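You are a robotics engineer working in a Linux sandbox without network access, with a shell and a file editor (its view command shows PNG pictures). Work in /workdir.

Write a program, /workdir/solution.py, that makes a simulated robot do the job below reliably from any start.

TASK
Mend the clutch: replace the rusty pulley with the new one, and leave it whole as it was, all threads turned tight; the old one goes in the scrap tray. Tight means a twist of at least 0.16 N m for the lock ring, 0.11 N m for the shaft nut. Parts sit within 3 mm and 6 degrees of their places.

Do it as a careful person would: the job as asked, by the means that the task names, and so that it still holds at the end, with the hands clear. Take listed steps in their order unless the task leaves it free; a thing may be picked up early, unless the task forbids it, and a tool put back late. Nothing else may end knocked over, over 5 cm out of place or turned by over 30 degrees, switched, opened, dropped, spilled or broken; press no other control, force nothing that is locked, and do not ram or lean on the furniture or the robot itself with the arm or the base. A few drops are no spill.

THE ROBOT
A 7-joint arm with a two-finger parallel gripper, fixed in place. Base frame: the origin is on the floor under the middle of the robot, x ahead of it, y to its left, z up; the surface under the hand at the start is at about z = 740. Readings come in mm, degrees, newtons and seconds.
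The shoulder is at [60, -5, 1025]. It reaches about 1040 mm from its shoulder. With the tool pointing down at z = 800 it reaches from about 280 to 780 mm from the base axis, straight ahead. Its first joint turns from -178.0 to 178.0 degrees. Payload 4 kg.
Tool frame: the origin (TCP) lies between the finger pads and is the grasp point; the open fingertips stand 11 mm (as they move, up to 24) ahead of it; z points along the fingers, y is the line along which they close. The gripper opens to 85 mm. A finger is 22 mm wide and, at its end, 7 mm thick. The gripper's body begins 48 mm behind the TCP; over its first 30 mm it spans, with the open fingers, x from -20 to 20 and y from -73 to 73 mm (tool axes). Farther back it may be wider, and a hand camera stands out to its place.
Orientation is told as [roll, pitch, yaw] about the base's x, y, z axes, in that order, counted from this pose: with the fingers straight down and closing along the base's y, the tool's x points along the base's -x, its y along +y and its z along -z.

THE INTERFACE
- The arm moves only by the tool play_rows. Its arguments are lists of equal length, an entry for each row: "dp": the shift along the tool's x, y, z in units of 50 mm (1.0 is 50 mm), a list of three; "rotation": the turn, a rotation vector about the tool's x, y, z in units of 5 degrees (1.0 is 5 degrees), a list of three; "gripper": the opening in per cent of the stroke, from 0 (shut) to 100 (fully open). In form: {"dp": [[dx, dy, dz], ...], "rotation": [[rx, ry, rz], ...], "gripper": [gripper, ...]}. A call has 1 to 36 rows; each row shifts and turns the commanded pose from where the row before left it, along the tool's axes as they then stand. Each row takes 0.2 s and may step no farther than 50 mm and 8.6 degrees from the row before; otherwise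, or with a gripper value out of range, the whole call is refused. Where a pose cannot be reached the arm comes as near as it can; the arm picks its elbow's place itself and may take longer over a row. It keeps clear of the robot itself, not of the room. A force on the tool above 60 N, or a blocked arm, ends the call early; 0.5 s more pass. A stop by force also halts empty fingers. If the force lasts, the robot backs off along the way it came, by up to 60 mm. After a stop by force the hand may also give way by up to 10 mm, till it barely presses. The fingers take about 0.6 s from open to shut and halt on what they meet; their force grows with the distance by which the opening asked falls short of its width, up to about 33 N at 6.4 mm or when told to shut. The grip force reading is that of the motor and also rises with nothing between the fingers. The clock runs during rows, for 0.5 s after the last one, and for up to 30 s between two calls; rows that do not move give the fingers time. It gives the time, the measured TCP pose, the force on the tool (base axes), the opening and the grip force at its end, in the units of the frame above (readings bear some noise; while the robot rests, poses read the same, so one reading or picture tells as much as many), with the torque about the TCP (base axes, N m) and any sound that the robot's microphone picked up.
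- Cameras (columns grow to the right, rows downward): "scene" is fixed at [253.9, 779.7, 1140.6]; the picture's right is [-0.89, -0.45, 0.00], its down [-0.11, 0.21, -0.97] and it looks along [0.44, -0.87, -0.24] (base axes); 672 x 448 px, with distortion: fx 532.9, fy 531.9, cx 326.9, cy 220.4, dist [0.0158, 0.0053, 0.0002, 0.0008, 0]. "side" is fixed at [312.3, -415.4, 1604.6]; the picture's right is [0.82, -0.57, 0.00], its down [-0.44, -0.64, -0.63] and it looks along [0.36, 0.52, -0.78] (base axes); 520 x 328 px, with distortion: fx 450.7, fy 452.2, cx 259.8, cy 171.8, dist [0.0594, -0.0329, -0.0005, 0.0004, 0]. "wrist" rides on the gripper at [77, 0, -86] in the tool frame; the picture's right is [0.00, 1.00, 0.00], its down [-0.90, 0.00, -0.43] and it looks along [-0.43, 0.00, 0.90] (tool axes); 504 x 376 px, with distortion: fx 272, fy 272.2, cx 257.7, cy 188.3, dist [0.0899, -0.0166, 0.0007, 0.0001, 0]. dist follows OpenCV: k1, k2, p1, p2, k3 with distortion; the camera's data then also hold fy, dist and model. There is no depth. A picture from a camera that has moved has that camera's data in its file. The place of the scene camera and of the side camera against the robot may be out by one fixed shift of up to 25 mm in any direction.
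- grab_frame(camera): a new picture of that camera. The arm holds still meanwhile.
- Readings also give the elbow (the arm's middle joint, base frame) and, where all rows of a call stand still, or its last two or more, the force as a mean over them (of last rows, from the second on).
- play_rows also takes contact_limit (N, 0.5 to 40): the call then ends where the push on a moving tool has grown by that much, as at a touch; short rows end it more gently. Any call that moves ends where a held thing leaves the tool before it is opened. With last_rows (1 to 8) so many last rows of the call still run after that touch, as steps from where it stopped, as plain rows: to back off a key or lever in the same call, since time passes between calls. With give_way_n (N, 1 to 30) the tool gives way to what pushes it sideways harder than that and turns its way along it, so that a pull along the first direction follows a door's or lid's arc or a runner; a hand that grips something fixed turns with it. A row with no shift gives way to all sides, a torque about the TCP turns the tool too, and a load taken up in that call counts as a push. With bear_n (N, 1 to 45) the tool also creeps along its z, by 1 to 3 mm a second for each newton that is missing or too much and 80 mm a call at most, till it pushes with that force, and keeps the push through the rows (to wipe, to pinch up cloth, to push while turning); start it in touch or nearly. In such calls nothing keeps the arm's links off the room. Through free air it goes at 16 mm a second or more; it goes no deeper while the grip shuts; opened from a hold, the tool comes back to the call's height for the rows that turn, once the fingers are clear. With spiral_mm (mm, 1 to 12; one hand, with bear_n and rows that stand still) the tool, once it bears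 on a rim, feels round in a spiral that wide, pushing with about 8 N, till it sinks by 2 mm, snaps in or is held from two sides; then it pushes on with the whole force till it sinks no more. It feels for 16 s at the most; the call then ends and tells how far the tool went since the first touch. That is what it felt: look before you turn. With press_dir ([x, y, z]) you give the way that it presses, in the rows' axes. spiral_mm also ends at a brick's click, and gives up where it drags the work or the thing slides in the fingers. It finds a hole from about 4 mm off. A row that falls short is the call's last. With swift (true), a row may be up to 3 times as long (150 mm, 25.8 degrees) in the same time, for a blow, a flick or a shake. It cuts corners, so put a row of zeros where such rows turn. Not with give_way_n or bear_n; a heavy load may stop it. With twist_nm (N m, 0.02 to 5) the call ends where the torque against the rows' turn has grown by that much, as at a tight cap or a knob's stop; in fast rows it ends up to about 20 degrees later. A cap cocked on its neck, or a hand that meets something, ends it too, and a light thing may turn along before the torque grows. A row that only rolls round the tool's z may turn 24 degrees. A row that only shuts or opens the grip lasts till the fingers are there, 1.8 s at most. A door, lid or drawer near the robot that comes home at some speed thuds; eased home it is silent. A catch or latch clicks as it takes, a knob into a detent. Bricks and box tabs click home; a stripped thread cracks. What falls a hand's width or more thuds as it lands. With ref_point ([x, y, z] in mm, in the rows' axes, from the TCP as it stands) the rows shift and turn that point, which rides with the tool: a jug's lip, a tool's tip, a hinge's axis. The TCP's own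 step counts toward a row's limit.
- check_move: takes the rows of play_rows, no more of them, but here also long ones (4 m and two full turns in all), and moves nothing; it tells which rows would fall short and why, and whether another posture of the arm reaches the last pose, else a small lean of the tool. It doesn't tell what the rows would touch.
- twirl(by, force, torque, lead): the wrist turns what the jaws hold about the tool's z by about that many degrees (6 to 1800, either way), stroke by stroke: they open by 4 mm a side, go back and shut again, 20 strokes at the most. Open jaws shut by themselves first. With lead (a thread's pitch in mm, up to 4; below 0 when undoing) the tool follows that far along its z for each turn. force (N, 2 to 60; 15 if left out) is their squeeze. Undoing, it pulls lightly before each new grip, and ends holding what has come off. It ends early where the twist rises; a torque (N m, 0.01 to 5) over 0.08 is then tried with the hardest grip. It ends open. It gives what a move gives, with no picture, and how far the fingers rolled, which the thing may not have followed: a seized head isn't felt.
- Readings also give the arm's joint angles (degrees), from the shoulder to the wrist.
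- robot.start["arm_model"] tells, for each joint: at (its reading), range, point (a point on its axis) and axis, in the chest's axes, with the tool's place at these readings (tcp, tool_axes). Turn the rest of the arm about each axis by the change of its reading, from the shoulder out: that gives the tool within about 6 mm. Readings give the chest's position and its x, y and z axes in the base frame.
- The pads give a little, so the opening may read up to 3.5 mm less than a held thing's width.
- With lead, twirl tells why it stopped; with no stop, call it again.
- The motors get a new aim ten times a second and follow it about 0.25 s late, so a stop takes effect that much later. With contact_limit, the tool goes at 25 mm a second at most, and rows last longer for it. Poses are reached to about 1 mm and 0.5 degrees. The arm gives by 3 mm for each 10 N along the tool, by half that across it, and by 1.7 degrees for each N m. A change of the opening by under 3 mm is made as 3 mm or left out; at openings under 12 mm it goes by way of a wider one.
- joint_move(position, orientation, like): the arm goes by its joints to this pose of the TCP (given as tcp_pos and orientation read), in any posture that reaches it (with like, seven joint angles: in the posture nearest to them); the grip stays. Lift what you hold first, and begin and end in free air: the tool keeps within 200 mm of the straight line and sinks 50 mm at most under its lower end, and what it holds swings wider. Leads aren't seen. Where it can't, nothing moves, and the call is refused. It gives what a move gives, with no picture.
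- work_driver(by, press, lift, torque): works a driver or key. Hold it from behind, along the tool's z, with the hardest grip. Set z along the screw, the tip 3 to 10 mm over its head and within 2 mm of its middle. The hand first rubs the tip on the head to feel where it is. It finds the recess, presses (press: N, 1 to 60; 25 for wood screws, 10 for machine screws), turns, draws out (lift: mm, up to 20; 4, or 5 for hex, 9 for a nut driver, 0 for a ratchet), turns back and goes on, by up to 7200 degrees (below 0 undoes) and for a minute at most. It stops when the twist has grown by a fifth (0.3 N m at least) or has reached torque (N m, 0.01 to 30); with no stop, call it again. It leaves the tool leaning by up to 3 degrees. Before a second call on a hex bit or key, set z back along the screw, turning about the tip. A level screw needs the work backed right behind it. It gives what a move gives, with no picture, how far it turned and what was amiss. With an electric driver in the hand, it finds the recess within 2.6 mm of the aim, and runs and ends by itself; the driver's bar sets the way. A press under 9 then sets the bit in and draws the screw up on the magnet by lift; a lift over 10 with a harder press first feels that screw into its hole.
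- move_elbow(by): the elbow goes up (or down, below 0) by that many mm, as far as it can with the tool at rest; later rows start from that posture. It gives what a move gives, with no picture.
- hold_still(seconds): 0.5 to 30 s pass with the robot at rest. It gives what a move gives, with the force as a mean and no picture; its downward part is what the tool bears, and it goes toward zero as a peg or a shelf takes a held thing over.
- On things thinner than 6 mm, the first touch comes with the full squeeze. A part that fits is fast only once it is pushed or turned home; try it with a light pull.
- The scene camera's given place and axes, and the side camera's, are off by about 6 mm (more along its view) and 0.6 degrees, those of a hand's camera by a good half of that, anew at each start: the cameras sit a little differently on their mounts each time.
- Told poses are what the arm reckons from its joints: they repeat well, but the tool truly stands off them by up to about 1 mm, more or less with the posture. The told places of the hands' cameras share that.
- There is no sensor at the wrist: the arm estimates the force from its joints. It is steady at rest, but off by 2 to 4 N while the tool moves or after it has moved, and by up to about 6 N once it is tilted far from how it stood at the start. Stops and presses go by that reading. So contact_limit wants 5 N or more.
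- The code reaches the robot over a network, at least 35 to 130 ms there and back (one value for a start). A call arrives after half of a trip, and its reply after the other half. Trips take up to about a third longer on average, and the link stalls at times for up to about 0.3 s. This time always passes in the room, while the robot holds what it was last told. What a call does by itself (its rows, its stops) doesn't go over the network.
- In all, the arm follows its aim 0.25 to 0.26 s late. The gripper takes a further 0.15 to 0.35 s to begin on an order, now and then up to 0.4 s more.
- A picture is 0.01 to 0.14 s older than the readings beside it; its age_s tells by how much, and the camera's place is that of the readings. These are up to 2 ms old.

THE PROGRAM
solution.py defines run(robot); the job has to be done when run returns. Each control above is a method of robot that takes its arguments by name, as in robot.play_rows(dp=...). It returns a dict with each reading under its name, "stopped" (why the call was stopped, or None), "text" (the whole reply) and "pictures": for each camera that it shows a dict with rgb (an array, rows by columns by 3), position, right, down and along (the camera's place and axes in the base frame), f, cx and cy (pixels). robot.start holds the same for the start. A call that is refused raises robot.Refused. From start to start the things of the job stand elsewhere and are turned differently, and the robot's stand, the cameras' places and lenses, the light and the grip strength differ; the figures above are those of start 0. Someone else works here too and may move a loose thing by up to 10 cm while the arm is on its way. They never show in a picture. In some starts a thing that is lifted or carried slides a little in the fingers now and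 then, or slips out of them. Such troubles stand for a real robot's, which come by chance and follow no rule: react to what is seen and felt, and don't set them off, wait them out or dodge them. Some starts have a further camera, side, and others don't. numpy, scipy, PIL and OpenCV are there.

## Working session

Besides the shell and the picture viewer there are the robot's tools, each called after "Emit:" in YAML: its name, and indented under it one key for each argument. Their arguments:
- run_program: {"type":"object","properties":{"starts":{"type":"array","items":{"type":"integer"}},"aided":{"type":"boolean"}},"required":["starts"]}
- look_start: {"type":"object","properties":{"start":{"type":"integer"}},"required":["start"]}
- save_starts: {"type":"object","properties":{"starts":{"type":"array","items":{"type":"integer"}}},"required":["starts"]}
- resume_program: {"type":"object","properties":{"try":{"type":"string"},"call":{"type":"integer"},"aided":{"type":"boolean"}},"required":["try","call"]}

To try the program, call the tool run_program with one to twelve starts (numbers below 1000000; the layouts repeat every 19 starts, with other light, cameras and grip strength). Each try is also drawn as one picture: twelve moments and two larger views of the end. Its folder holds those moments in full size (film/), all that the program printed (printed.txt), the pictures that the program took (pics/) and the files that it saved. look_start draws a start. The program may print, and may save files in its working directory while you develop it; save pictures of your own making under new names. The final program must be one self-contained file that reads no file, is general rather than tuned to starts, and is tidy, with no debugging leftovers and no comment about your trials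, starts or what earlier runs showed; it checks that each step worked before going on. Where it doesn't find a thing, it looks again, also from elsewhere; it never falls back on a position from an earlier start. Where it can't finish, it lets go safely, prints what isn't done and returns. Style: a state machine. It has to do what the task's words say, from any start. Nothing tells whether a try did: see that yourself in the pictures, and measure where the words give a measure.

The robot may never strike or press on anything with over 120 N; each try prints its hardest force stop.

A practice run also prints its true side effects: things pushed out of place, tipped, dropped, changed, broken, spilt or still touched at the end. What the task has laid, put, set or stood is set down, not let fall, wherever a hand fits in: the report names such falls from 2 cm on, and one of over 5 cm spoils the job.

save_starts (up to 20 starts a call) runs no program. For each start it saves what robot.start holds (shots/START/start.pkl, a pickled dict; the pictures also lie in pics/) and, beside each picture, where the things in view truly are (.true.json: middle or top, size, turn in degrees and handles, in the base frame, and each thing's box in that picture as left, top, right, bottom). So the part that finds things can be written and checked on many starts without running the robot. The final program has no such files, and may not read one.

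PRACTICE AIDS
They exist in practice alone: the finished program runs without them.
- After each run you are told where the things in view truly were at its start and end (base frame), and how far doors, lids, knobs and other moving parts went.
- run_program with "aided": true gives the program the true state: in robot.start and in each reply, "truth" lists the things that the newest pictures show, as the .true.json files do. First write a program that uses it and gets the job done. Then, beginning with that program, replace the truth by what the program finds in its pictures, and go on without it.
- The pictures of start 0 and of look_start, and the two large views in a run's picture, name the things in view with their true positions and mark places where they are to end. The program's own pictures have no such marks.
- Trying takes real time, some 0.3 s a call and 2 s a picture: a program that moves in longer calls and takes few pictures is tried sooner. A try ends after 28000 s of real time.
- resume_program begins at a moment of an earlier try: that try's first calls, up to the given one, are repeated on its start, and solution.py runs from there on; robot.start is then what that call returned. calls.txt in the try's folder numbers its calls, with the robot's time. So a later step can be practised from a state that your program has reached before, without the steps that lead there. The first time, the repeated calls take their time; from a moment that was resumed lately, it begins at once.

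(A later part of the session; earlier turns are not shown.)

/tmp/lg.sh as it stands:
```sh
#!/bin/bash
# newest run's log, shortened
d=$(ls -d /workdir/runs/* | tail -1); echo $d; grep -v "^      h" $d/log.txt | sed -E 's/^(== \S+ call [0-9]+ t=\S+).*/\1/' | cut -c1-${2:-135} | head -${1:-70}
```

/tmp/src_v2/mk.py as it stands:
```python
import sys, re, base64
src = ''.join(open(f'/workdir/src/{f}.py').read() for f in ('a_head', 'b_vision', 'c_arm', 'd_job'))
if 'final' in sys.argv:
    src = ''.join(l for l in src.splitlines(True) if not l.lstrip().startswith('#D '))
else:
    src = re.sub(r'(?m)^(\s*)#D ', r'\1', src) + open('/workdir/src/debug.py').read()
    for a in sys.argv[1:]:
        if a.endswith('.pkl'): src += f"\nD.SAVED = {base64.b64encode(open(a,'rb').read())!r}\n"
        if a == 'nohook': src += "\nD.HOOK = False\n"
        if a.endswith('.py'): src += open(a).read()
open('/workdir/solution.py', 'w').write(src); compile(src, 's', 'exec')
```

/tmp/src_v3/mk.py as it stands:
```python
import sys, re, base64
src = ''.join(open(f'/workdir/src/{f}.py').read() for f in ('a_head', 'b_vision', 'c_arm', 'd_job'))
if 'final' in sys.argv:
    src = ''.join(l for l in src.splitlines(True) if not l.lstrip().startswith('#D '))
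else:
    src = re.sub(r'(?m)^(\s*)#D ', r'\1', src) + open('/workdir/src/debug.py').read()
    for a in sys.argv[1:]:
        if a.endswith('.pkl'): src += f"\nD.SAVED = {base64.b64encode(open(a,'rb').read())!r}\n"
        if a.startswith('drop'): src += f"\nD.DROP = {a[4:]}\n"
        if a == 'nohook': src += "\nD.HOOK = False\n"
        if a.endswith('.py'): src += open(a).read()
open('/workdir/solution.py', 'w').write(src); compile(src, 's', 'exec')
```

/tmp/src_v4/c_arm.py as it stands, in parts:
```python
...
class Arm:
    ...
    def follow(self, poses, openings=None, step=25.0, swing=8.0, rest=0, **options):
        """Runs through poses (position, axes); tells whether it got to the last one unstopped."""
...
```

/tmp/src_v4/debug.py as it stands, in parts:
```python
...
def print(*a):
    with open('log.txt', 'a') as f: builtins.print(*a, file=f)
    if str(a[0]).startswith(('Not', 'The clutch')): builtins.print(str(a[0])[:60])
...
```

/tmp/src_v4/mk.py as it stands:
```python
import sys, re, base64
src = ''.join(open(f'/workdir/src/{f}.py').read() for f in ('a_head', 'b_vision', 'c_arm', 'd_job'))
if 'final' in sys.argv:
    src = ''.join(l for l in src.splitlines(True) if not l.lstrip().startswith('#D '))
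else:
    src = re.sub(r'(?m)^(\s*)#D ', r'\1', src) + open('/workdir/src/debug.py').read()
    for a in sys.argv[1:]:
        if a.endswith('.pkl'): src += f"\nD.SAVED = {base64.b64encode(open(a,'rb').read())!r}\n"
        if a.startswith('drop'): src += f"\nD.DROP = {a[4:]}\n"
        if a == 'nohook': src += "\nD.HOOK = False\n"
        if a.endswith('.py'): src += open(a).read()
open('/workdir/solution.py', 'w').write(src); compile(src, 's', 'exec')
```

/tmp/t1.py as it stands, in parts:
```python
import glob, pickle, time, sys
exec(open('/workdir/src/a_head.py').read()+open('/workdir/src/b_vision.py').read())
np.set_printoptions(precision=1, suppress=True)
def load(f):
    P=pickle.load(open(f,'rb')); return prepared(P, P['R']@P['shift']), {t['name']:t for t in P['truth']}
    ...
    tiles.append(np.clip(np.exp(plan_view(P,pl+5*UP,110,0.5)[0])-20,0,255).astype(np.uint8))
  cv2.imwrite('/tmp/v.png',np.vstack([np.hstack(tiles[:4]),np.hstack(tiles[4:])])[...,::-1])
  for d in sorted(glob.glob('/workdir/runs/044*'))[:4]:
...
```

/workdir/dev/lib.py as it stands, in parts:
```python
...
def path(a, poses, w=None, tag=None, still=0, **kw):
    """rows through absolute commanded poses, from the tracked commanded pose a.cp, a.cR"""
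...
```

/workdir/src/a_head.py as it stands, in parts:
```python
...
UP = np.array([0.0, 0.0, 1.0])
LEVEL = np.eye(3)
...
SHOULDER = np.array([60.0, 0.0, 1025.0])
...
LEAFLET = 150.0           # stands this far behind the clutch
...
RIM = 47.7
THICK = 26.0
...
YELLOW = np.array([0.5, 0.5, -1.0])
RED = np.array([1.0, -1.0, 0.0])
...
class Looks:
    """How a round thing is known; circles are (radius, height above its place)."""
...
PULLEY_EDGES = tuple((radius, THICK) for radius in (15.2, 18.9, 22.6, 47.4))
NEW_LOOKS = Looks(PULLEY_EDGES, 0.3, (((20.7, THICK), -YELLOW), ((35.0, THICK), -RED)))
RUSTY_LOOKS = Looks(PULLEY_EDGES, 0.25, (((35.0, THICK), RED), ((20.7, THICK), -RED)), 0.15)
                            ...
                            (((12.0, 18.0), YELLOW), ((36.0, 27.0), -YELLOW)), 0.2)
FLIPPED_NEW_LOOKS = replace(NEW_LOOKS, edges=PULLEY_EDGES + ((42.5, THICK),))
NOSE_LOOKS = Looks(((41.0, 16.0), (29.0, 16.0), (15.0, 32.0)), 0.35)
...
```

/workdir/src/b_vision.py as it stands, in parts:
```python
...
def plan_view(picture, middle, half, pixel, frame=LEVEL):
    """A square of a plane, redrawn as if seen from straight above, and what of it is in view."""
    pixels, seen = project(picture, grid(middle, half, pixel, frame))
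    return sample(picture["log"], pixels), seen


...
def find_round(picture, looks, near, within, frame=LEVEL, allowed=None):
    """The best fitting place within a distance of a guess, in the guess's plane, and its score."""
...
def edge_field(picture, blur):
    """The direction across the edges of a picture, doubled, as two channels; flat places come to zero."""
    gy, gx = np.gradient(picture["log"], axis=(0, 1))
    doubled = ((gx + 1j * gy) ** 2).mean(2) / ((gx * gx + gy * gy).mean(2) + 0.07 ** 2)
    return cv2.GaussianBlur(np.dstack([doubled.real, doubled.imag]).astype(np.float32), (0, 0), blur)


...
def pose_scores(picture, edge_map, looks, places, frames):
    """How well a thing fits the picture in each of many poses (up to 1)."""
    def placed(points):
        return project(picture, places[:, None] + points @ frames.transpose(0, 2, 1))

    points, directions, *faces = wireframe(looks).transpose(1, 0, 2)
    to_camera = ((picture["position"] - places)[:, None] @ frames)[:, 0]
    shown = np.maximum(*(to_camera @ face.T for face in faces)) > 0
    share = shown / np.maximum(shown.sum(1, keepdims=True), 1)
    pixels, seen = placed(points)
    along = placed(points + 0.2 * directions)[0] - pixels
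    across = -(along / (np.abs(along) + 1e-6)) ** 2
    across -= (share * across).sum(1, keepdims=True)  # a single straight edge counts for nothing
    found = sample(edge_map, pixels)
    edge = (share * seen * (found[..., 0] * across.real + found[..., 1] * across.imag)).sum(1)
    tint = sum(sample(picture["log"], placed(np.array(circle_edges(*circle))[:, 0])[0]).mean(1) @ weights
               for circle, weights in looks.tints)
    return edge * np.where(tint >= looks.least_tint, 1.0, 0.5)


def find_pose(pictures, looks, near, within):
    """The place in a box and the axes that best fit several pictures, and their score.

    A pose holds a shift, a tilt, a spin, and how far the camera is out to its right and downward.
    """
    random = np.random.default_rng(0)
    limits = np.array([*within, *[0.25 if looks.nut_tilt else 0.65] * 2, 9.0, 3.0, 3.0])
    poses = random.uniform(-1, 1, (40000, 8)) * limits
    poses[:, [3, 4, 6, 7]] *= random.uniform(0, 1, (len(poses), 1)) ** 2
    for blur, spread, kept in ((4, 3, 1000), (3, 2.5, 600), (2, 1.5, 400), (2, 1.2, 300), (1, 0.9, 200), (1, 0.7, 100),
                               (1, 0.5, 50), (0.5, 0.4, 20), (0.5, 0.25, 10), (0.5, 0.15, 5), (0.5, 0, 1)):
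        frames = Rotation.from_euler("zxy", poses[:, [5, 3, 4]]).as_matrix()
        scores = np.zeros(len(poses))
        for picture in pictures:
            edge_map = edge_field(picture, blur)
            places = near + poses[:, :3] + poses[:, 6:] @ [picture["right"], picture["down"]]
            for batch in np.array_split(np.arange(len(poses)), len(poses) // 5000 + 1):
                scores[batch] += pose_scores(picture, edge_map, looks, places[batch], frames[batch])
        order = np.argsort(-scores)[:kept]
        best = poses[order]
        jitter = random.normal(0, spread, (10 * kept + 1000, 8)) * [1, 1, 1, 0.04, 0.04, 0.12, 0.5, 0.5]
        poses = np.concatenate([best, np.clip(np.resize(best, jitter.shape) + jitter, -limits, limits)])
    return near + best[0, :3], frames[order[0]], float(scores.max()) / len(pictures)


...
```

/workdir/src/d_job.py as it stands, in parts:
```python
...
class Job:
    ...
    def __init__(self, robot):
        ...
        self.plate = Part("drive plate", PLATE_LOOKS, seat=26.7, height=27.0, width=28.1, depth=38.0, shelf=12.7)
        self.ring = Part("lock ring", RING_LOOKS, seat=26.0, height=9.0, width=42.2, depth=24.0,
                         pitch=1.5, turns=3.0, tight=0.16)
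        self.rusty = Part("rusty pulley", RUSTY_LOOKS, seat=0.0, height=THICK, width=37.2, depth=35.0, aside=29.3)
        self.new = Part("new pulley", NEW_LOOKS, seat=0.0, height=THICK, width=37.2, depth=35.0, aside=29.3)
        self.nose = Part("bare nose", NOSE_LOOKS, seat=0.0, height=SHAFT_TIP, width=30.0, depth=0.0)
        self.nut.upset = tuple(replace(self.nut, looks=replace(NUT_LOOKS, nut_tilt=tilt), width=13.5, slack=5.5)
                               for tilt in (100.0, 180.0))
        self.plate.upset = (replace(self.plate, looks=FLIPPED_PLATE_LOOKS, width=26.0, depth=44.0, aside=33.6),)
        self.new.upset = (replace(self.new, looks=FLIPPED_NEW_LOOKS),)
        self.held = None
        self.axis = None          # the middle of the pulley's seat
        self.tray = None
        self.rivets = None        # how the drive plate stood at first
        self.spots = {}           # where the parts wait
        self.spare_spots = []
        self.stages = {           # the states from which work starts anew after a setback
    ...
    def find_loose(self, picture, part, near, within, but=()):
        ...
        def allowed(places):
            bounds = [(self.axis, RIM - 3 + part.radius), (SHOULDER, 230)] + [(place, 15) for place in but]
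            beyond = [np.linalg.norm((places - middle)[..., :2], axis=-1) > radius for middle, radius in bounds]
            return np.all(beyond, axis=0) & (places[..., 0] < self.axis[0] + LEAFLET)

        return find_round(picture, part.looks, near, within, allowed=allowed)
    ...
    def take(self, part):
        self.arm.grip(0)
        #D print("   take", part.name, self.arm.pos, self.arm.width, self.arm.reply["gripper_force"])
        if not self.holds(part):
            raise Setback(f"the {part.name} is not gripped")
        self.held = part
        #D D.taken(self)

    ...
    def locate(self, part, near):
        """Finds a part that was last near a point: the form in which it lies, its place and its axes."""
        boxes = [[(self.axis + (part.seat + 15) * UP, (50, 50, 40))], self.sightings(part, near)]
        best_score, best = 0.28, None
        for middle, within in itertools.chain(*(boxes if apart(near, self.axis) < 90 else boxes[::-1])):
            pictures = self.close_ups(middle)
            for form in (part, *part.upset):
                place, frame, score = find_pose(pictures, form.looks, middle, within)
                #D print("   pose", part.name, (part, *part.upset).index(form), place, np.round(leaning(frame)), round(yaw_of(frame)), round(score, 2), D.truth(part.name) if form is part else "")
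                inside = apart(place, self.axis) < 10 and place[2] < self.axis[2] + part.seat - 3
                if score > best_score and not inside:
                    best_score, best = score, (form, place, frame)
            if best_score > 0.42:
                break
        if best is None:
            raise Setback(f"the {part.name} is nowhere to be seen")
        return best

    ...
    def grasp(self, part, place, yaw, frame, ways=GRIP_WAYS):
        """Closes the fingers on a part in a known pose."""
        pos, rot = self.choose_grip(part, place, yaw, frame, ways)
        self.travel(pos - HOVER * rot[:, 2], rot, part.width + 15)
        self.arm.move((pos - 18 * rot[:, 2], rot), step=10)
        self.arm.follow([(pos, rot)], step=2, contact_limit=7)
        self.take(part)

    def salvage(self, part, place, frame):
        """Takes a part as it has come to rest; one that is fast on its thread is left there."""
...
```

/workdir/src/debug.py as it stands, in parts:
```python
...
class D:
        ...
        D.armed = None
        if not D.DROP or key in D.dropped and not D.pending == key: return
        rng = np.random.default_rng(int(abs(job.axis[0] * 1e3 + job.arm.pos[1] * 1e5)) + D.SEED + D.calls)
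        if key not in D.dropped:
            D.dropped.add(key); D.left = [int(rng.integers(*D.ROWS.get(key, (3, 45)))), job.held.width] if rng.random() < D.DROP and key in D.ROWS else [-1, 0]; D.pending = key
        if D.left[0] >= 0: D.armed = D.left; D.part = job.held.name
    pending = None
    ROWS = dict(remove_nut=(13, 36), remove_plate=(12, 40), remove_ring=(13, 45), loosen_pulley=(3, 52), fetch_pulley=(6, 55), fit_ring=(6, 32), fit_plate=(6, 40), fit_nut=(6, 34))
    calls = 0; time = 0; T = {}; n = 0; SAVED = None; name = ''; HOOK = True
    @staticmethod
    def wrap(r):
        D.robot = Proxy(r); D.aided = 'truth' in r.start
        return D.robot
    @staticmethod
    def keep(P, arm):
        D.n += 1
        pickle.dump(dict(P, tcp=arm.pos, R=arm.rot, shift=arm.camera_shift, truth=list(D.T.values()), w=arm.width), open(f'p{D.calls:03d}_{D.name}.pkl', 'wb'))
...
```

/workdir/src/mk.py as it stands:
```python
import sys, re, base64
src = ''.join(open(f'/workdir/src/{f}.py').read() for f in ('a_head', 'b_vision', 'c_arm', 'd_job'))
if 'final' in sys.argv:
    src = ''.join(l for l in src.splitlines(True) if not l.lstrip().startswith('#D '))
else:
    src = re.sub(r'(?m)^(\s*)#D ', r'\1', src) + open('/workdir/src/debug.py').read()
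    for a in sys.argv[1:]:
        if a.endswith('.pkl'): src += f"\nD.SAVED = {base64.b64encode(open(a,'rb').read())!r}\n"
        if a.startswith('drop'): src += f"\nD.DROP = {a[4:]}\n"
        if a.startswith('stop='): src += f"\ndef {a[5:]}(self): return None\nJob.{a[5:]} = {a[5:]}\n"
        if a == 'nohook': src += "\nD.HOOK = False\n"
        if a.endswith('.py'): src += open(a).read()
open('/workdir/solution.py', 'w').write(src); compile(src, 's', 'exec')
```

```bash
cd /workdir; python3 - <<'E'
V='src/b_vision.py'; s=open(V).read()
s=s.replace("and how far the camera is out to its right and downward.","and how far the camera is out to its right.")
s=s.replace("9.0, 3.0, 3.0])","9.0, 3.5])").replace("(40000, 8)","(40000, 7)").replace("[3, 4, 6, 7]","[3, 4, 6]")
s=s.replace('poses[:, 6:] @ [picture["right"], picture["down"]]','poses[:, 6:] * picture["right"]').replace("1000, 8)) * [1, 1, 1, 0.04, 0.04, 0.12, 0.5, 0.5]","1000, 7)) * [1, 1, 1, 0.04, 0.04, 0.12, 0.5]")
open(V,'w').write(s)
E
time OMP_NUM_THREADS=1 python3 /tmp/t7.py; grep -h "camera \[" runs/053*/log.txt | tr '\n' ' '
```

```text
5_p064     t -1 h 52 | up 0.23 e 2,  0 t25| flip 0.19 e 3, -6 t14| side 0.38 e 2,  2 t 7 d-153
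5_p104     t -1 h 52 | up 0.04 e22, 19 t39| flip 0.04 e20, 19 t14| side 0.06 e16, 23 t15 d-163
5_p110     t -1 h 52 | up 0.23 e 2, -1 t24| flip 0.20 e 3, -7 t14| side 0.38 e 2,  0 t 6 d-154
5_p117     t -1 h 52 | up 0.07 e23, 19 t37| flip 0.05 e20, 17 t14| side 0.08 e21, 22 t12 d-170
5_p122     t -1 h 54 | up 0.18 e 4,-11 t11| flip 0.17 e 1, -8 t 9| side 0.17 e 2, -7 t20 d  24
5_p133     t -1 h 52 | up 0.06 e25, 19 t37| flip 0.05 e19, 19 t14| side 0.07 e17, 23 t11 d-179
5_p183     t -1 h 53 | up 0.17 e 4,-11 t10| flip 0.17 e 3,-11 t 3| side 0.16 e16, 22 t19 d  48
5_p194     t -1 h 52 | up 0.24 e 2,  0 t24| flip 0.20 e 3, -6 t13| side 0.38 e 2,  2 t 6 d-154
9_start12  t180 h231 | up 0.56 e 1,  4 t 7| flip 0.68 e 1,  1 t 0| side 0.38 e 3,  5 t20 d  59
9_start12  t105 h219 | up 0.24 e 3,  3 t23| flip 0.24 e 2,  2 t17| side 0.37 e 2,  2 t 7 d  58
9_start12  t105 h218 | up 0.24 e 3, -1 t23| flip 0.24 e 2,  0 t17| side 0.36 e 1,  1 t 7 d  59
9_start15  t105 h 75 | up 0.29 e 2,  2 t33| flip 0.26 e 3, -7 t16| side 0.47 e 1,  1 t10 d 178
9_start17  t 98 h 96 | up 0.25 e 2, -0 t25| flip 0.23 e 0, -4 t17| side 0.35 e 2,  2 t14 d-151
9_start2   t180 h222 | up 0.56 e 2,  3 t15| flip 0.64 e 3, -2 t 4| side 0.43 e 4,  0 t20 d-115
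6_start0   t  0 h221 | up 0.55 e 1, -2 t12| flip 0.56 e 1, -3 t14| side 0.32 e 3, -0 t20 d  58
6_start11  t  0 h 99 | up 0.27 e21, 19 t29| flip 0.21 e19, 19 t14| side 0.22 e17, 10 t13 d   2
6_start18  t  0 h223 | up 0.56 e 1,  2 t13| flip 0.53 e 0, -1 t16| side 0.30 e 3,  2 t20 d  41
6_start6   t  0 h223 | up 0.62 e 0, -0 t10| flip 0.59 e 1, -0 t14| side 0.34 e 3,  2 t20 d  58
9_start2   t  0 h231 | up 0.63 e 1, -2 t13| flip 0.64 e 2, -4 t13| side 0.36 e 2, -2 t20 d  40
   camera [ 0.6 -0.8 -2.2]    camera [-8.7  1.1  9.4]    camera [ 1.4 -1.2  0.1]    camera [ 1.9  4.2 -2.9]    camera [-2.2  1.2 -1.1]    camera [-1.9 -1.3  2.3]    camera [-1.9  1.6  2.6]    camera [-0.4  1.8 -1.9]    camera [-2.2 -0.4  3.1]    camera [-4.7 -2.3  3.3]    camera [ 0.8 -4.1 -2.6]    camera [-2.4  0.3  1.5] 
real	1m11.729s
user	1m54.508s
sys	0m21.398s
```

```bash
cd /workdir; python3 - <<'E'
def sub(p, pairs):
    s=open(p).read()
    for a,b in pairs:
        assert s.count(a)==1, (a, s.count(a))
        s=s.replace(a,b)
    open(p,'w').write(s)
H,V,J='src/a_head.py','src/b_vision.py','src/d_job.py'
sub(V,[("looks.least_tint, 1.0, 0.5)","looks.least_tint, 1.0, 0.3)")])
sub(J,[("best_score, best = 0.28, None","best_score, best = 0.26, None"),("if best_score > 0.42:","if best_score > 0.32:"),
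("""                inside = apart""","""                score *= 1.0 if form is part else 0.93
                inside = apart"""),
("""            bounds = [(self.axis, RIM - 3 + part.radius), (SHOULDER, 230)] + [(place, 15) for place in but]
            beyond = [np.linalg.norm((places - middle)[..., :2], axis=-1) > radius for middle, radius in bounds]
            return np.all(beyond, axis=0) & (places[..., 0] < self.axis[0] + LEAFLET)
""","""            bounds = [(self.axis, RIM - 3 + part.radius)] + [(place, 15) for place in but]
            beyond = [np.linalg.norm((places - middle)[..., :2], axis=-1) > radius for middle, radius in bounds]
            return np.all(beyond, axis=0) & (places[..., 0] > 285) & (places[..., 0] < self.axis[0] + LEAFLET)
""")])
E
sed -i 's/^    calls = 0; time = 0;/    MAXSET = 3; calls = 0; time = 0;/' src/debug.py
cat >> src/mk.py <<'E'
E
python3 - <<'E'
p='/workdir/src/mk.py'; s=open(p).read()
s=s.replace("        if a == 'nohook'","        if a.startswith('most='): src += f'\\nMOST_SETBACKS = {a[5:]}\\n'\n        if a == 'nohook'")
open(p,'w').write(s)
E
python3 src/mk.py nohook runs/049_start17/s056_recover.pkl stop=remove_plate most=2
```

```text
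(no output)
```

Emit:
resume_program:
  try: "049_start17"
  call: 56
  aided: true

```text
start 17: the program ran to its end; ended at 450 s after 77 calls; force stops 0; side effects: none; picture: runs/056_start17/film.png
truly, at the start (base frame, mm): new pulley middle [573.0, 407.0, 762.0], turned -56.0 degrees; drive plate middle [611.0, 180.0, 893.0], turned -90.0 degrees; shaft nut middle [611.0, 180.0, 911.0], turned -90.0 degrees; rusty pulley middle [611.0, 180.0, 866.0], turned -90.0 degrees; scrap tray top [631.0, -35.0, 753.0], turned -90.0 degrees; small compressor middle [611.0, 180.0, 833.0], turned -90.0 degrees; clutch repair board middle [596.0, 180.0, 744.0], turned -90.0 degrees; scrap tray middle [631.0, -35.0, 763.0], turned -90.0 degrees
truly, at the end (base frame, mm): new pulley middle [573.0, 407.0, 762.0], turned -56.0 degrees; drive plate middle [611.0, 180.0, 893.0], turned -90.0 degrees; shaft nut middle [362.0, 186.0, 744.0], turned -148.0 degrees; rusty pulley middle [611.0, 180.0, 866.0], turned -90.0 degrees; scrap tray top [631.0, -35.0, 753.0], turned -90.0 degrees; clutch repair board middle [596.0, 180.0, 744.0], turned -90.0 degrees; small compressor middle [611.0, 180.0, 833.0], turned -90.0 degrees; scrap tray middle [631.0, -35.0, 763.0], turned -90.0 degrees
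```

```bash
/tmp/lg.sh 50
```

```text
/workdir/runs/056_start17
== recover call 57 t=0
   sighting shaft nut [407.3 303.9 749.1] 0.46
   pose shaft nut 0 [411.  303.6 743.8] [142.  25.] 291 0.23 shaft [409, 304, 748] y-66 t98
   pose shaft nut 1 [409.6 306.1 741.3] [-89.   7.] 27 0.39 
   pose shaft nut 2 [410.6 303.4 741.5] [135.  20.] 239 0.2 
   take shaft nut [408.6 306.2 766.7] 16.8 41.5
   lay error 0.7
   sighting shaft nut [362.5 -63.2 749.1] 0.51
   pose shaft nut 0 [364.  -68.8 745. ] [115.  39.] 172 0.21 shaft [362, -68, 748] y163 t103
   pose shaft nut 1 [361.7 -67.3 741.5] [57.  5.] 261 0.36 
   pose shaft nut 2 [360.7 -65.7 743.5] [-47.   6.] 36 0.17 
   take shaft nut [363.  -60.2 767.9] 17.2 42.1
   tipped [-0.1 -0.  20.9] 17.2 shaft [365, -50, 754] y-164 t12
   sighting shaft nut [366.  -48.7 749.1] 0.78
   pose shaft nut 0 [365.5 -49.6 740.7] [-45.   4.] 260 0.54 shaft [365, -51, 744] y-160 t0
   pose shaft nut 1 [366.7 -50.2 744.3] [-171.   15.] 338 0.27 
   pose shaft nut 2 [364.  -50.3 740.2] [ 6. 13.] 203 0.45 
== remove_nut call 115 t=413.1
   see shaft nut [365.5 -51.2 740.1] 0.65
   landing error 0.1
   take shaft nut [365.5 -51.7 766.4] 14.4 42.0
   lay error 0.5
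   see shaft nut [361.9 185.8 740. ] 0.72
== remove_plate call 132 t=449.8
== give_up call 133 t=449.8
```

```bash
cd /workdir; python3 src/mk.py nohook runs/049_start12/s056_recover.pkl stop=remove_plate most=3
```

```text
(no output)
```

Emit:
resume_program:
  try: "049_start12"
  call: 56
  aided: true

```text
start 12: the program ran to its end; ended at 600 s after 139 calls; force stops 0; side effects: none; picture: runs/057_start12/film.png
truly, at the start (base frame, mm): new pulley middle [625.0, 67.0, 762.0], turned 71.0 degrees; drive plate middle [611.0, -120.0, 893.0], turned -90.0 degrees; shaft nut middle [611.0, -120.0, 911.0], turned -90.0 degrees; rusty pulley middle [611.0, -120.0, 866.0], turned -90.0 degrees; scrap tray top [631.0, -335.0, 753.0], turned -90.0 degrees; small compressor middle [611.0, -120.0, 833.0], turned -90.0 degrees
truly, at the end (base frame, mm): new pulley middle [625.0, 67.0, 762.0], turned 71.0 degrees; drive plate middle [611.0, -120.0, 893.0], turned -90.0 degrees; shaft nut middle [360.0, -120.0, 744.0], turned 30.0 degrees; rusty pulley middle [611.0, -120.0, 866.0], turned -90.0 degrees; scrap tray top [631.0, -335.0, 753.0], turned -90.0 degrees; clutch repair board middle [596.0, -120.0, 744.0], turned -90.0 degrees; small compressor middle [611.0, -120.0, 833.0], turned -90.0 degrees; scrap tray middle [631.0, -335.0, 763.0], turned -90.0 degrees
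```

```bash
cd /workdir; /tmp/lg.sh 50; python3 src/mk.py nohook runs/049_start10/s203_recover.pkl stop=seat_pulley most=2
```

```text
/workdir/runs/057_start12
== recover call 57 t=0
   sighting shaft nut [ 436.  -144.6  749.7] 0.78
   pose shaft nut 0 [ 431.9 -143.3  741.3] [-14.  29.] 279 0.41 
   pose shaft nut 1 [ 434.4 -146.4  746.8] [37. 18.] 220 0.33 
   pose shaft nut 2 [ 435.5 -143.5  740.3] [-41.   4.] 213 0.56 
   take shaft nut [ 433.4 -146.8  773.7] 0.0 32.3
Setback: the shaft nut is not gripped.
== recover call 74 t=314.8
   sighting shaft nut [ 427.9 -133.8  749.7] 0.81
   pose shaft nut 0 [ 423.2 -132.1  741.2] [-12.  29.] 224 0.42 shaft [427, -134, 744] y-125 t180
   pose shaft nut 1 [ 425.7 -135.   746.8] [39. 18.] 223 0.34 
   pose shaft nut 2 [ 426.9 -132.2  740.3] [-54.   2.] 168 0.55 
   take shaft nut [ 427.5 -131.9  767.3] 16.9 41.6
   lay error 0.4
   sighting shaft nut [ 361.8 -368.9  749.7] 0.7
   pose shaft nut 0 [ 358.8 -365.1  742.3] [-58.  31.] 112 0.39 shaft [360, -370, 744] y-117 t180
   pose shaft nut 1 [ 362.2 -371.2  747.4] [136.  19.] 313 0.35 
   pose shaft nut 2 [ 360.5 -368.2  740.4] [-42.   1.] 187 0.55 
   take shaft nut [ 366.1 -364.1  768.8] 16.9 41.7
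   tipped [-0.1  0.1 20.3] 16.9 shaft [380, -354, 755] y-46 t88
   sighting shaft nut [ 384.  -355.   749.7] 0.47
   pose shaft nut 0 [ 382.1 -353.1  745. ] [-127.   49.] 292 0.22 shaft [381, -356, 748] y-135 t105
   pose shaft nut 1 [ 381.6 -354.8  740.9] [13.  4.] 230 0.35 
   pose shaft nut 2 [ 380.1 -357.3  736.2] [ 0. 14.] 21 0.19 
   take shaft nut [ 386.1 -350.1  769.9] 16.9 41.9
   tipped [ 0.2 -0.  20.7] 16.9 shaft [378, -356, 754] y31 t10
   sighting shaft nut [ 377.8 -356.4  749.7] 0.76
   pose shaft nut 0 [ 377.1 -355.3  740.5] [-147.    1.] 201 0.6 shaft [377, -356, 744] y21 t0
   pose shaft nut 1 [ 377.1 -356.4  745.8] [154.  11.] 309 0.28 
   pose shaft nut 2 [ 376.6 -357.   740.3] [80. 11.] 321 0.49 
== remove_nut call 153 t=514.7
   see shaft nut [ 376.8 -356.6  740.7] 0.61
   landing error -0.3
   take shaft nut [ 376.4 -356.2  766.6] 14.0 41.8
      > 163 heard: thud
   stop: stopped in row 9: the held thing left the tool; the commande [ 485.6 -246.1  936.2]
Setback: the hand was stopped on its way.
== recover call 164 t=541.6
   sighting shaft nut [ 466.9 -266.2  749.7] 0.62
   pose shaft nut 0 [ 467.1 -265.9  749.2] [107.   1.] 270 0.52 shaft [467, -267, 753] y30 t0
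   pose shaft nut 1 [ 467.7 -267.9  744.7] [125.   7.] 83 0.27 
   pose shaft nut 2 [ 467.1 -267.5  749.3] [85. 11.] 276 0.41 
== remove_nut call 177 t=561.8
   see shaft nut [ 467.1 -266.8  749.7] 0.67
   landing error -0.1
   take shaft nut [ 466.9 -267.6  775.2] 14.0 42.1
   lay error 0.2
   see shaft nut [ 359.8 -119.8  740. ] 0.64
== remove_plate call 194 t=599.3
== give_up call 195 t=599.3
```

Emit:
resume_program:
  try: "049_start10"
  call: 203
  aided: true

```text
start 10: the program ran to its end; ended at 734 s after 37 calls; force stops 0; side effects: none; picture: runs/058_start10/film.png
truly, at the start (base frame, mm): new pulley middle [714.0, 284.0, 762.0], turned -108.0 degrees; drive plate middle [661.0, 130.0, 893.0], turned -90.0 degrees; shaft nut middle [661.0, 130.0, 911.0], turned -90.0 degrees; rusty pulley middle [661.0, 130.0, 866.0], turned -90.0 degrees; scrap tray top [681.0, -85.0, 753.0], turned -90.0 degrees
truly, at the end (base frame, mm): new pulley middle [659.0, 134.0, 895.0], turned 37.0 degrees; drive plate middle [411.0, 4.0, 753.0], turned -91.0 degrees; lock ring middle [412.0, 255.0, 744.0], turned 151.0 degrees; shaft nut middle [411.0, 129.0, 744.0], turned 150.0 degrees; rusty pulley middle [686.0, -85.0, 766.0], turned -44.0 degrees; scrap tray top [681.0, -85.0, 753.0], turned -90.0 degrees; small compressor middle [661.0, 130.0, 833.0], turned -90.0 degrees; clutch repair board middle [646.0, 130.0, 744.0], turned -90.0 degrees; clutch leaflet middle [918.0, 133.0, 873.0], turned -91.0 degrees; scrap tray middle [681.0, -85.0, 763.0], turned -90.0 degrees
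```

```bash
cd /workdir; /tmp/lg.sh 40; python3 src/mk.py nohook runs/046_start16/s096_recover.pkl stop=remove_ring most=2
```

```text
/workdir/runs/058_start10
== recover call 204 t=0
   pose new pulley 0 [649.9 127.1 861.8] [15. 27.] 53 0.26 new [702, 295, 762] y131 t180
   pose new pulley 1 [661.1 129.2 840.9] [-4.  6.] 85 0.26 
   sighting new pulley [702.  293.1 749.5] 0.88
   pose new pulley 0 [702.3 293.8 750. ] [-7.  0.] 246 0.7 new [702, 295, 762] y131 t180
   pose new pulley 1 [702.4 293.9 750. ] [-47.   0.] 35 0.65 
== fetch_pulley call 222 t=684.4
   recentre bare nose [660.8 129.1 853.5] 0.59
   see new pulley [702.7 293.1 749.5] 0.7
   landing error 0.0
   take new pulley [675.4 281.6 785.5] 36.4 34.4
   in hand new pulley [0.5 0.2 0. ] 0.45
   perch lag [-0.5  1.3  4.5] [3.0, 0.5, 4.7]
== seat_pulley call 239 t=733.5
== give_up call 240 t=733.5
```

Emit:
resume_program:
  try: "046_start16"
  call: 96
  aided: true

```text
start 16: the program ran to its end; ended at 496 s after 60 calls; force stops 0; side effects: none; picture: runs/059_start16/film.png
truly, at the start (base frame, mm): new pulley middle [646.0, 164.0, 762.0], turned 177.0 degrees; drive plate middle [661.0, -20.0, 893.0], turned -90.0 degrees; shaft nut middle [661.0, -20.0, 911.0], turned -90.0 degrees; rusty pulley middle [661.0, -20.0, 866.0], turned -90.0 degrees; scrap tray top [681.0, -235.0, 753.0], turned -90.0 degrees
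truly, at the end (base frame, mm): 
Not done:
```

```bash
cd /workdir; /tmp/lg.sh 40
```

```text
/workdir/runs/059_start16
== recover call 97 t=0
   sighting drive plate [538.9 -82.8 749.3] 0.68
   pose drive plate 0 [541.9 -78.7 747.4] [-10.  23.] 9 0.14 drive [539, -84, 762] y-36 t180
   pose drive plate 1 [539.7 -83.6 749. ] [120.   0.] 281 0.51 
   take drive plate [513.2 -62.8 793.1] 26.5 32.2
   lay error -0.5
   sighting drive plate [ 411.5 -269.1  749.3] 0.72
   pose drive plate 0 [ 403.9 -263.7  733.4] [-1.  8.] 86 0.13 drive [410, -271, 753] y-36 t180
   pose drive plate 1 [ 411.1 -270.5  739.5] [36.  1.] 200 0.53 
   take drive plate [ 387.6 -246.1  789.1] 21.2 32.1
Setback: the drive plate is not gripped.
== recover call 134 t=439.9
   sighting drive plate [ 415.3 -268.4  749.3] 0.72
   pose drive plate 0 [ 407.2 -261.5  731.7] [ 5. 12.] 281 0.12 drive [415, -270, 753] y-26 t180
   pose drive plate 1 [ 415.5 -269.6  739.4] [68.  1.] 104 0.52 
   take drive plate [ 393.1 -244.1  786.4] 22.9 31.6
Setback: the drive plate is not gripped.
== give_up call 152 t=489.1
Not done: taking off the drive plate; taking off the lock ring; putting the rusty pulley in the scrap tray; fitting the new pulley; scr
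== give_up call 156 t=495.5
```

```bash
cd /workdir; cat > /tmp/v7.py <<'E'
import sys; sys.path.insert(0,'/tmp')
from t1 import *
def pv(P,c): return np.clip(np.exp(plan_view(P,c,110,0.5)[0])-20,0,255).astype(np.uint8)
t=[]
fs=sorted(glob.glob('/workdir/runs/058_start10/p*_recover.pkl'))[-3:]
for f in fs[:2]:
    P,_=load(f); t.append((P,find_round(P,NEW_LOOKS,np.array([702.3,293.8,750.]),5)[0]))
for s in (19,23):
    f=sorted(glob.glob(f'/workdir/runs/053_start{s}/p*_fetch_pulley.pkl'))[1]; P,T=load(f)
    c=np.array(T['new pulley']['centre'],float)-13*UP; t.append((P,find_round(P,NEW_LOOKS,c,8)[0]))
cv2.imwrite('/tmp/v.png',np.hstack([pv(P,c+26*UP) for P,c in t])[...,::-1])
rs=np.arange(24,46,1.)
print(rs.astype(int))
for P,c in t:
    e=edge_field(P,.5)
    print((np.array([pose_scores(P,e,Looks(((r,26.),),0),c[None],LEVEL[None])[0] for r in rs])*100).astype(int))
E
python3 /tmp/v7.py
```

```text
[24 25 26 27 28 29 30 31 32 33 34 35 36 37 38 39 40 41 42 43 44 45]
[13 42 43  6  2  9 10  6 10 10  4  9 11  8 14 11  9 56 57 13  0  0]
[14 40 66 27 14 10 12 10 14 15  7  5  6  6  7  6  5 26 72 32  1 -1]
[18 14  7  0  3 44 52 34 55 21 -5 -4  3 45 54 41 54 17 -5 -5 -5 -3]
[16 11  0 -5 -3 37 52 36 57 27  6  2  2 40 55 38 55 18 -4 -5 -5 -4]
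```

View /tmp/v.png

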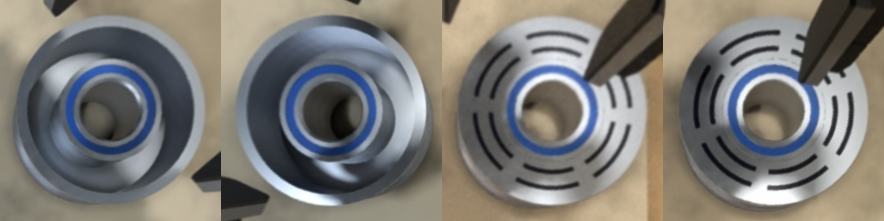

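```bash
cd /workdir; cat > /tmp/ed.py <<'E'
def sub(p, pairs):
    s=open(p).read()
    for a,b in pairs:
        assert s.count(a)==1, (a, s.count(a))
        s=s.replace(a,b)
    open(p,'w').write(s)
def between(p,a,b):
    s=open(p).read(); i=s.index(a); return s[i:s.index(b,i)]
H,V,A,J=('/workdir/src/'+f for f in ('a_head.py','b_vision.py','c_arm.py','d_job.py'))
E
python3 - <<'E'
exec(open('/tmp/ed.py').read())
sub(H,[("NEW_LOOKS = Looks(PULLEY_EDGES, 0.3, (((20.7, THICK), -YELLOW), ((35.0, THICK), -RED)))","NEW_LOOKS = Looks(PULLEY_EDGES + ((31.8, THICK), (39.8, THICK)), 0.27,\n                  (((20.7, THICK), -YELLOW), ((35.0, THICK), -RED)))"),
("PULLEY_EDGES + ((42.5, THICK),))","PULLEY_EDGES + ((25.7, THICK), (41.8, THICK)))")])
sub(J,[("width=26.0, depth=44.0, aside=33.6),)","width=24.0, slack=4.5, depth=43.5, aside=34.0),)"),
("""        self.arm.follow([(pos, rot)], step=2, contact_limit=7)
        self.take(part)
""","""        self.arm.follow([(pos, rot)], step=2, contact_limit=7)
        #D print("   grasp", part.yaw, part.skew, part.offset, rot.T @ (self.arm.pos - pos), self.arm.reply["force"])
        self.take(part)
""")])
E
python3 src/mk.py nohook runs/049_start10/s203_recover.pkl stop=seat_pulley most=2
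```

```text
(no output)
```

Emit:
resume_program:
  try: "049_start10"
  call: 203
  aided: true

```text
start 10: the program ran to its end; ended at 968 s after 114 calls; force stops 0; side effects: none; picture: runs/060_start10/film.png
truly, at the start (base frame, mm): new pulley middle [714.0, 284.0, 762.0], turned -108.0 degrees; drive plate middle [661.0, 130.0, 893.0], turned -90.0 degrees; shaft nut middle [661.0, 130.0, 911.0], turned -90.0 degrees; rusty pulley middle [661.0, 130.0, 866.0], turned -90.0 degrees; scrap tray top [681.0, -85.0, 753.0], turned -90.0 degrees
truly, at the end (base frame, mm): new pulley middle [422.0, -122.0, 753.0], turned 152.0 degrees; drive plate middle [411.0, 4.0, 753.0], turned -91.0 degrees; lock ring middle [412.0, 255.0, 744.0], turned 151.0 degrees; shaft nut middle [411.0, 129.0, 744.0], turned 150.0 degrees; rusty pulley middle [686.0, -85.0, 766.0], turned -44.0 degrees; scrap tray top [681.0, -85.0, 753.0], turned -90.0 degrees; small compressor middle [661.0, 130.0, 833.0], turned -90.0 degrees; clutch repair board middle [646.0, 130.0, 744.0], turned -90.0 degrees; scrap tray middle [681.0, -85.0, 763.0], turned -90.0 degrees; clutch leaflet middle [918.0, 133.0, 873.0], turned -91.0 degrees
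Not done:
```

```bash
cd /workdir; /tmp/lg.sh 40; python3 src/mk.py nohook runs/046_start16/s096_recover.pkl stop=remove_ring most=2
```

```text
/workdir/runs/060_start10
== recover call 204 t=0
   pose new pulley 0 [661.4 129.4 846. ] [-43.   4.] 276 0.25 new [702, 295, 762] y131 t180
   pose new pulley 1 [661.4 129.5 842.4] [-67.   7.] 125 0.27 
   sighting new pulley [702.  293.2 749.5] 0.76
   pose new pulley 0 [702.5 293.7 750.3] [16.  0.] 263 0.5 new [702, 295, 762] y131 t180
   pose new pulley 1 [702.6 293.6 750.5] [67.  0.] 99 0.69 
   grasp 251.00407271977556 0 0 [-0.   0.3 -0.4] [-0.5, 1.4, -0.7]
   take new pulley [675.  303.5 785. ] 36.8 34.7
   lay error 0.5
   sighting new pulley [ 411.9 -121.6  749.5] 0.77
   pose new pulley 0 [ 412.4 -121.6  741.5] [-61.   0.] 105 0.52 new [412, -121, 753] y131 t180
   pose new pulley 1 [ 412.3 -121.7  741.4] [45.  0.] 261 0.71 
   grasp 251.00407271977556 30 0 [-0.4  0.1 -0. ] [1.7, -2.3, 1.1]
   take new pulley [ 387.2 -105.9  780. ] 36.8 33.8
   stop: stopped in row 8: the held thing left the tool; the commande [ 389.7 -108.5  857.7]
Setback: the hand was stopped on its way.
== recover call 249 t=774.8
   sighting new pulley [ 404.9 -113.4  749.5] 0.78
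   pose new pulley 0 [ 405.4 -113.4  741.5] [-57.   0.] 229 0.52 new [405, -113, 753] y155 t180
   pose new pulley 1 [ 405.5 -113.6  741.3] [-69.   0.] 231 0.71 
   grasp 251.00407271977556 30 0 [ 0.4 -0.4  0.3] [2.1, -1.3, 1.4]
   take new pulley [379.6 -97.7 778. ] 38.4 35.0
   tipped [ 0.5  0.6 48.1] 36.8 new [448, -101, 789] y166 t78
      > 274 the wrist leant on something, up to 68 N
      > 274 hardest press of base, trunk or arm so far: 67 N
      > 274 stops so far: 1
   stop: stopped in row 14: the arm was blocked (hand on something ou [ 392.9 -141.2  798.2]
      > 275 hardest press of base, trunk or arm so far: 67 N
      > 275 stops so far: 1
      > 276 hardest press of base, trunk or arm so far: 67 N
      > 276 stops so far: 1
   sighting new pulley [468.7 -30.4 749.5] 0.71
      > 278 hardest press of base, trunk or arm so far: 67 N
      > 278 stops so far: 1
      > 280 hardest press of base, trunk or arm so far: 67 N
      > 280 stops so far: 1
      > 282 hardest press of base, trunk or arm so far: 67 N
      > 282 stops so far: 1
   pose new pulley 0 [468.6 -30.  752.7] [-28.   3.] 298 0.48 new [468, -29, 764] y149 t177
   pose new pulley 1 [468.5 -30.1 752.5] [-25.   3.] 252 0.67 
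```

Emit:
resume_program:
  try: "046_start16"
  call: 96
  aided: true

```text
start 16: the program ran to its end; ended at 693 s after 132 calls; force stops 0; side effects: none; picture: runs/061_start16/film.png
truly, at the start (base frame, mm): new pulley middle [646.0, 164.0, 762.0], turned 177.0 degrees; drive plate middle [661.0, -20.0, 893.0], turned -90.0 degrees; shaft nut middle [661.0, -20.0, 911.0], turned -90.0 degrees; rusty pulley middle [661.0, -20.0, 866.0], turned -90.0 degrees; scrap tray top [681.0, -235.0, 753.0], turned -90.0 degrees
truly, at the end (base frame, mm): new pulley middle [646.0, 164.0, 762.0], turned 177.0 degrees; drive plate middle [401.0, -262.0, 753.0], turned -112.0 degrees; lock ring middle [661.0, -20.0, 884.0], turned -90.0 degrees; shaft nut middle [410.0, -18.0, 744.0], turned -67.0 degrees; rusty pulley middle [661.0, -20.0, 866.0], turned -90.0 degrees; scrap tray top [681.0, -235.0, 753.0], turned -90.0 degrees; small compressor middle [661.0, -20.0, 833.0], turned -90.0 degrees; clutch repair board middle [646.0, -20.0, 744.0], turned -90.0 degrees; scrap tray middle [681.0, -235.0, 763.0], turned -90.0 degrees; clutch leaflet middle [911.0, -18.0, 873.0], turned -90.0 degrees
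Not done:
```

```bash
cd /workdir; /tmp/lg.sh 40
```

```text
/workdir/runs/061_start16
== recover call 97 t=0
   sighting drive plate [539.6 -83.5 749.3] 0.67
   pose drive plate 0 [541.7 -78.5 746.6] [-4. 22.] 140 0.14 drive [539, -84, 762] y-36 t180
   pose drive plate 1 [539.7 -83.4 748.8] [-68.   0.] 159 0.51 
   grasp 232.43620442925308 0 0 [ 0.4 -0.1  0.7] [2.1, 0.2, 1.3]
   take drive plate [513.6 -63.8 797.2] 24.8 31.7
   lay error 8.7
   sighting drive plate [ 408.7 -267.   749.3] 0.72
   pose drive plate 0 [ 401.3 -261.2  733.5] [0. 8.] 12 0.12 drive [410, -270, 756] y-35 t170
   pose drive plate 1 [ 408.5 -268.2  739.6] [24.  1.] 154 0.54 
   grasp 232.43620442925308 30 0 [-0.2 -0.2  0.1] [1.3, 1.3, 1.7]
   take drive plate [ 384.7 -242.7  786.7] 23.5 31.8
   tipped [ 0.3  0.5 39.8] 21.2 drive [460, -262, 794] y-38 t65
      > 141 the wrist leant on something, up to 62 N
      > 141 hardest press of base, trunk or arm so far: 62 N
      > 141 stops so far: 1
   stop: stopped in row 27: the arm was blocked (hand on something ou [ 347.6 -332.6  794.7]
      > 142 hardest press of base, trunk or arm so far: 62 N
      > 142 stops so far: 1
      > 143 hardest press of base, trunk or arm so far: 62 N
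      > 143 stops so far: 1
   sighting drive plate [ 450.8 -267.7  749.3] 0.75
      > 145 hardest press of base, trunk or arm so far: 62 N
      > 145 stops so far: 1
      > 147 hardest press of base, trunk or arm so far: 62 N
      > 147 stops so far: 1
      > 149 hardest press of base, trunk or arm so far: 62 N
      > 149 stops so far: 1
   pose drive plate 0 [ 457.6 -266.4  737.9] [92. 21.] 48 0.13 drive [451, -269, 753] y-88 t180
   pose drive plate 1 [ 452.3 -268.7  739.6] [1. 0.] 99 0.52 
      > 152 hardest press of base, trunk or arm so far: 62 N
      > 152 stops so far: 1
      > 153 hardest press of base, trunk or arm so far: 62 N
      > 153 stops so far: 1
      > 154 hardest press of base, trunk or arm so far: 62 N
      > 154 stops so far: 1
      > 155 hardest press of base, trunk or arm so far: 62 N
      > 155 stops so far: 1
   grasp 232.43620442925308 0 0 [0.3 0.2 0.5] [1.6, -0.6, -0.4]
      > 156 hardest press of base, trunk or arm so far: 62 N
```

```bash
cd /workdir; ls runs/060_start10 | head -20 | tr '\n' ' '; ls runs/060_start10/film; grep -n "blocked" -r runs/060_start10/*.txt runs/061_start16/*.txt | cut -c1-300 | head; sed -n '268,277p' runs/060_start10/calls.txt | cut -c1-200; tail -3 runs/060_start10/printed.txt
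```

```text
calls.txt film film.png log.txt p207_recover.pkl p209_recover.pkl p211_recover.pkl p214_recover.pkl p216_recover.pkl p218_recover.pkl p220_recover.pkl p234_recover.pkl p236_recover.pkl p238_recover.pkl p240_recover.pkl p254_recover.pkl p256_recover.pkl p258_recover.pkl p260_recover.pkl p277_recover.pkl 00_640s.png
01_640s.png
02_657s.png
03_692s.png
04_730s.png
05_775s.png
06_807s.png
07_878s.png
08_925s.png
09_937s.png
10_967s.png
11_968s.png
runs/060_start10/log.txt:27:   stop: stopped in row 14: the arm was blocked (hand on something ou [ 392.9 -141.2  798.2]
runs/061_start16/log.txt:17:   stop: stopped in row 27: the arm was blocked (hand on something ou [ 347.6 -332.6  794.7]
runs/061_start16/log.txt:97:   stop: stopped in row 27: the arm was blocked (hand on something ou [ 348.3 -332.2  794.8]
268 835.4 s play_rows
269 837.0 s play_rows
270 840.6 s play_rows
271 841.8 s play_rows
272 841.8 s grab_frame
273 843.4 s play_rows
274 847.6 s play_rows
275 851.1 s play_rows
276 857.9 s play_rows
277 858.0 s grab_frame
Not done:
```

View /workdir/runs/060_start10/film.png

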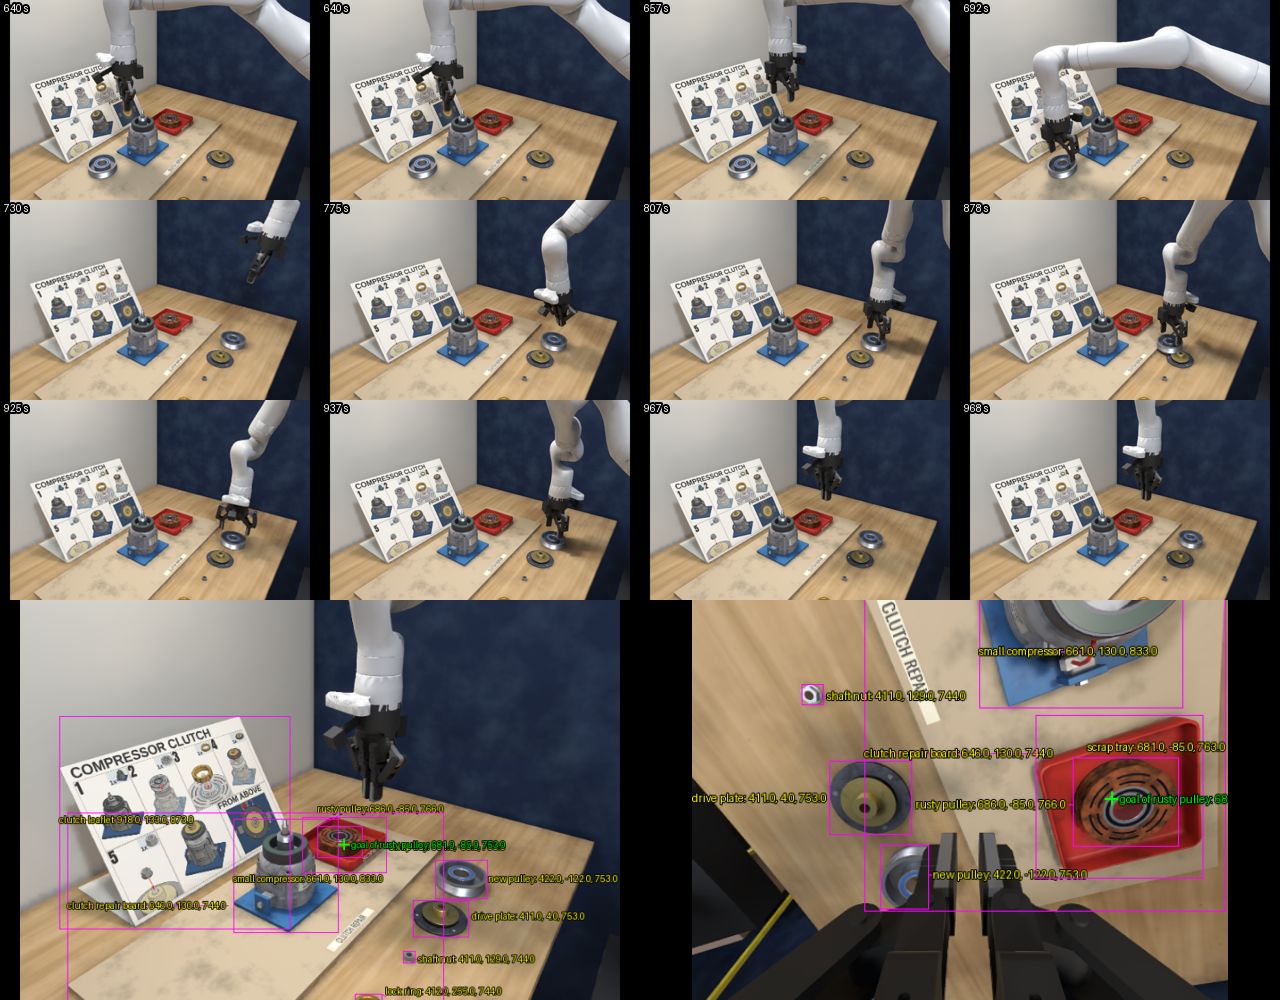

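```bash
cd /workdir; ls shots | tr '\n' ' '; python3 - <<'E'
import glob,cv2,numpy as np,json,pickle
t=[]
for s in range(19):
    try: S=pickle.load(open(f'shots/{s}/start.pkl','rb'))
    except Exception as e: continue
    P=S['pictures']
    for k in ('scene','side'):
        if k in P and len(t)<20 and (k=='side' or s<10):
            im=cv2.resize(P[k]['rgb'],(280,180)); cv2.putText(im,f"{s} {k} {np.round(P[k]['position']).astype(int)}",(2,12),0,.4,(255,255,0),1); t.append(im)
t+=[np.zeros_like(t[0])]*(20-len(t))
cv2.imwrite('/tmp/v.png',np.vstack([np.hstack(t[i:i+4]) for i in range(0,20,4)])[...,::-1])
E
```

```text
0 1 10 11 12 13 14 15 16 17 18 2 3 4 5 6 7 8 9 
```

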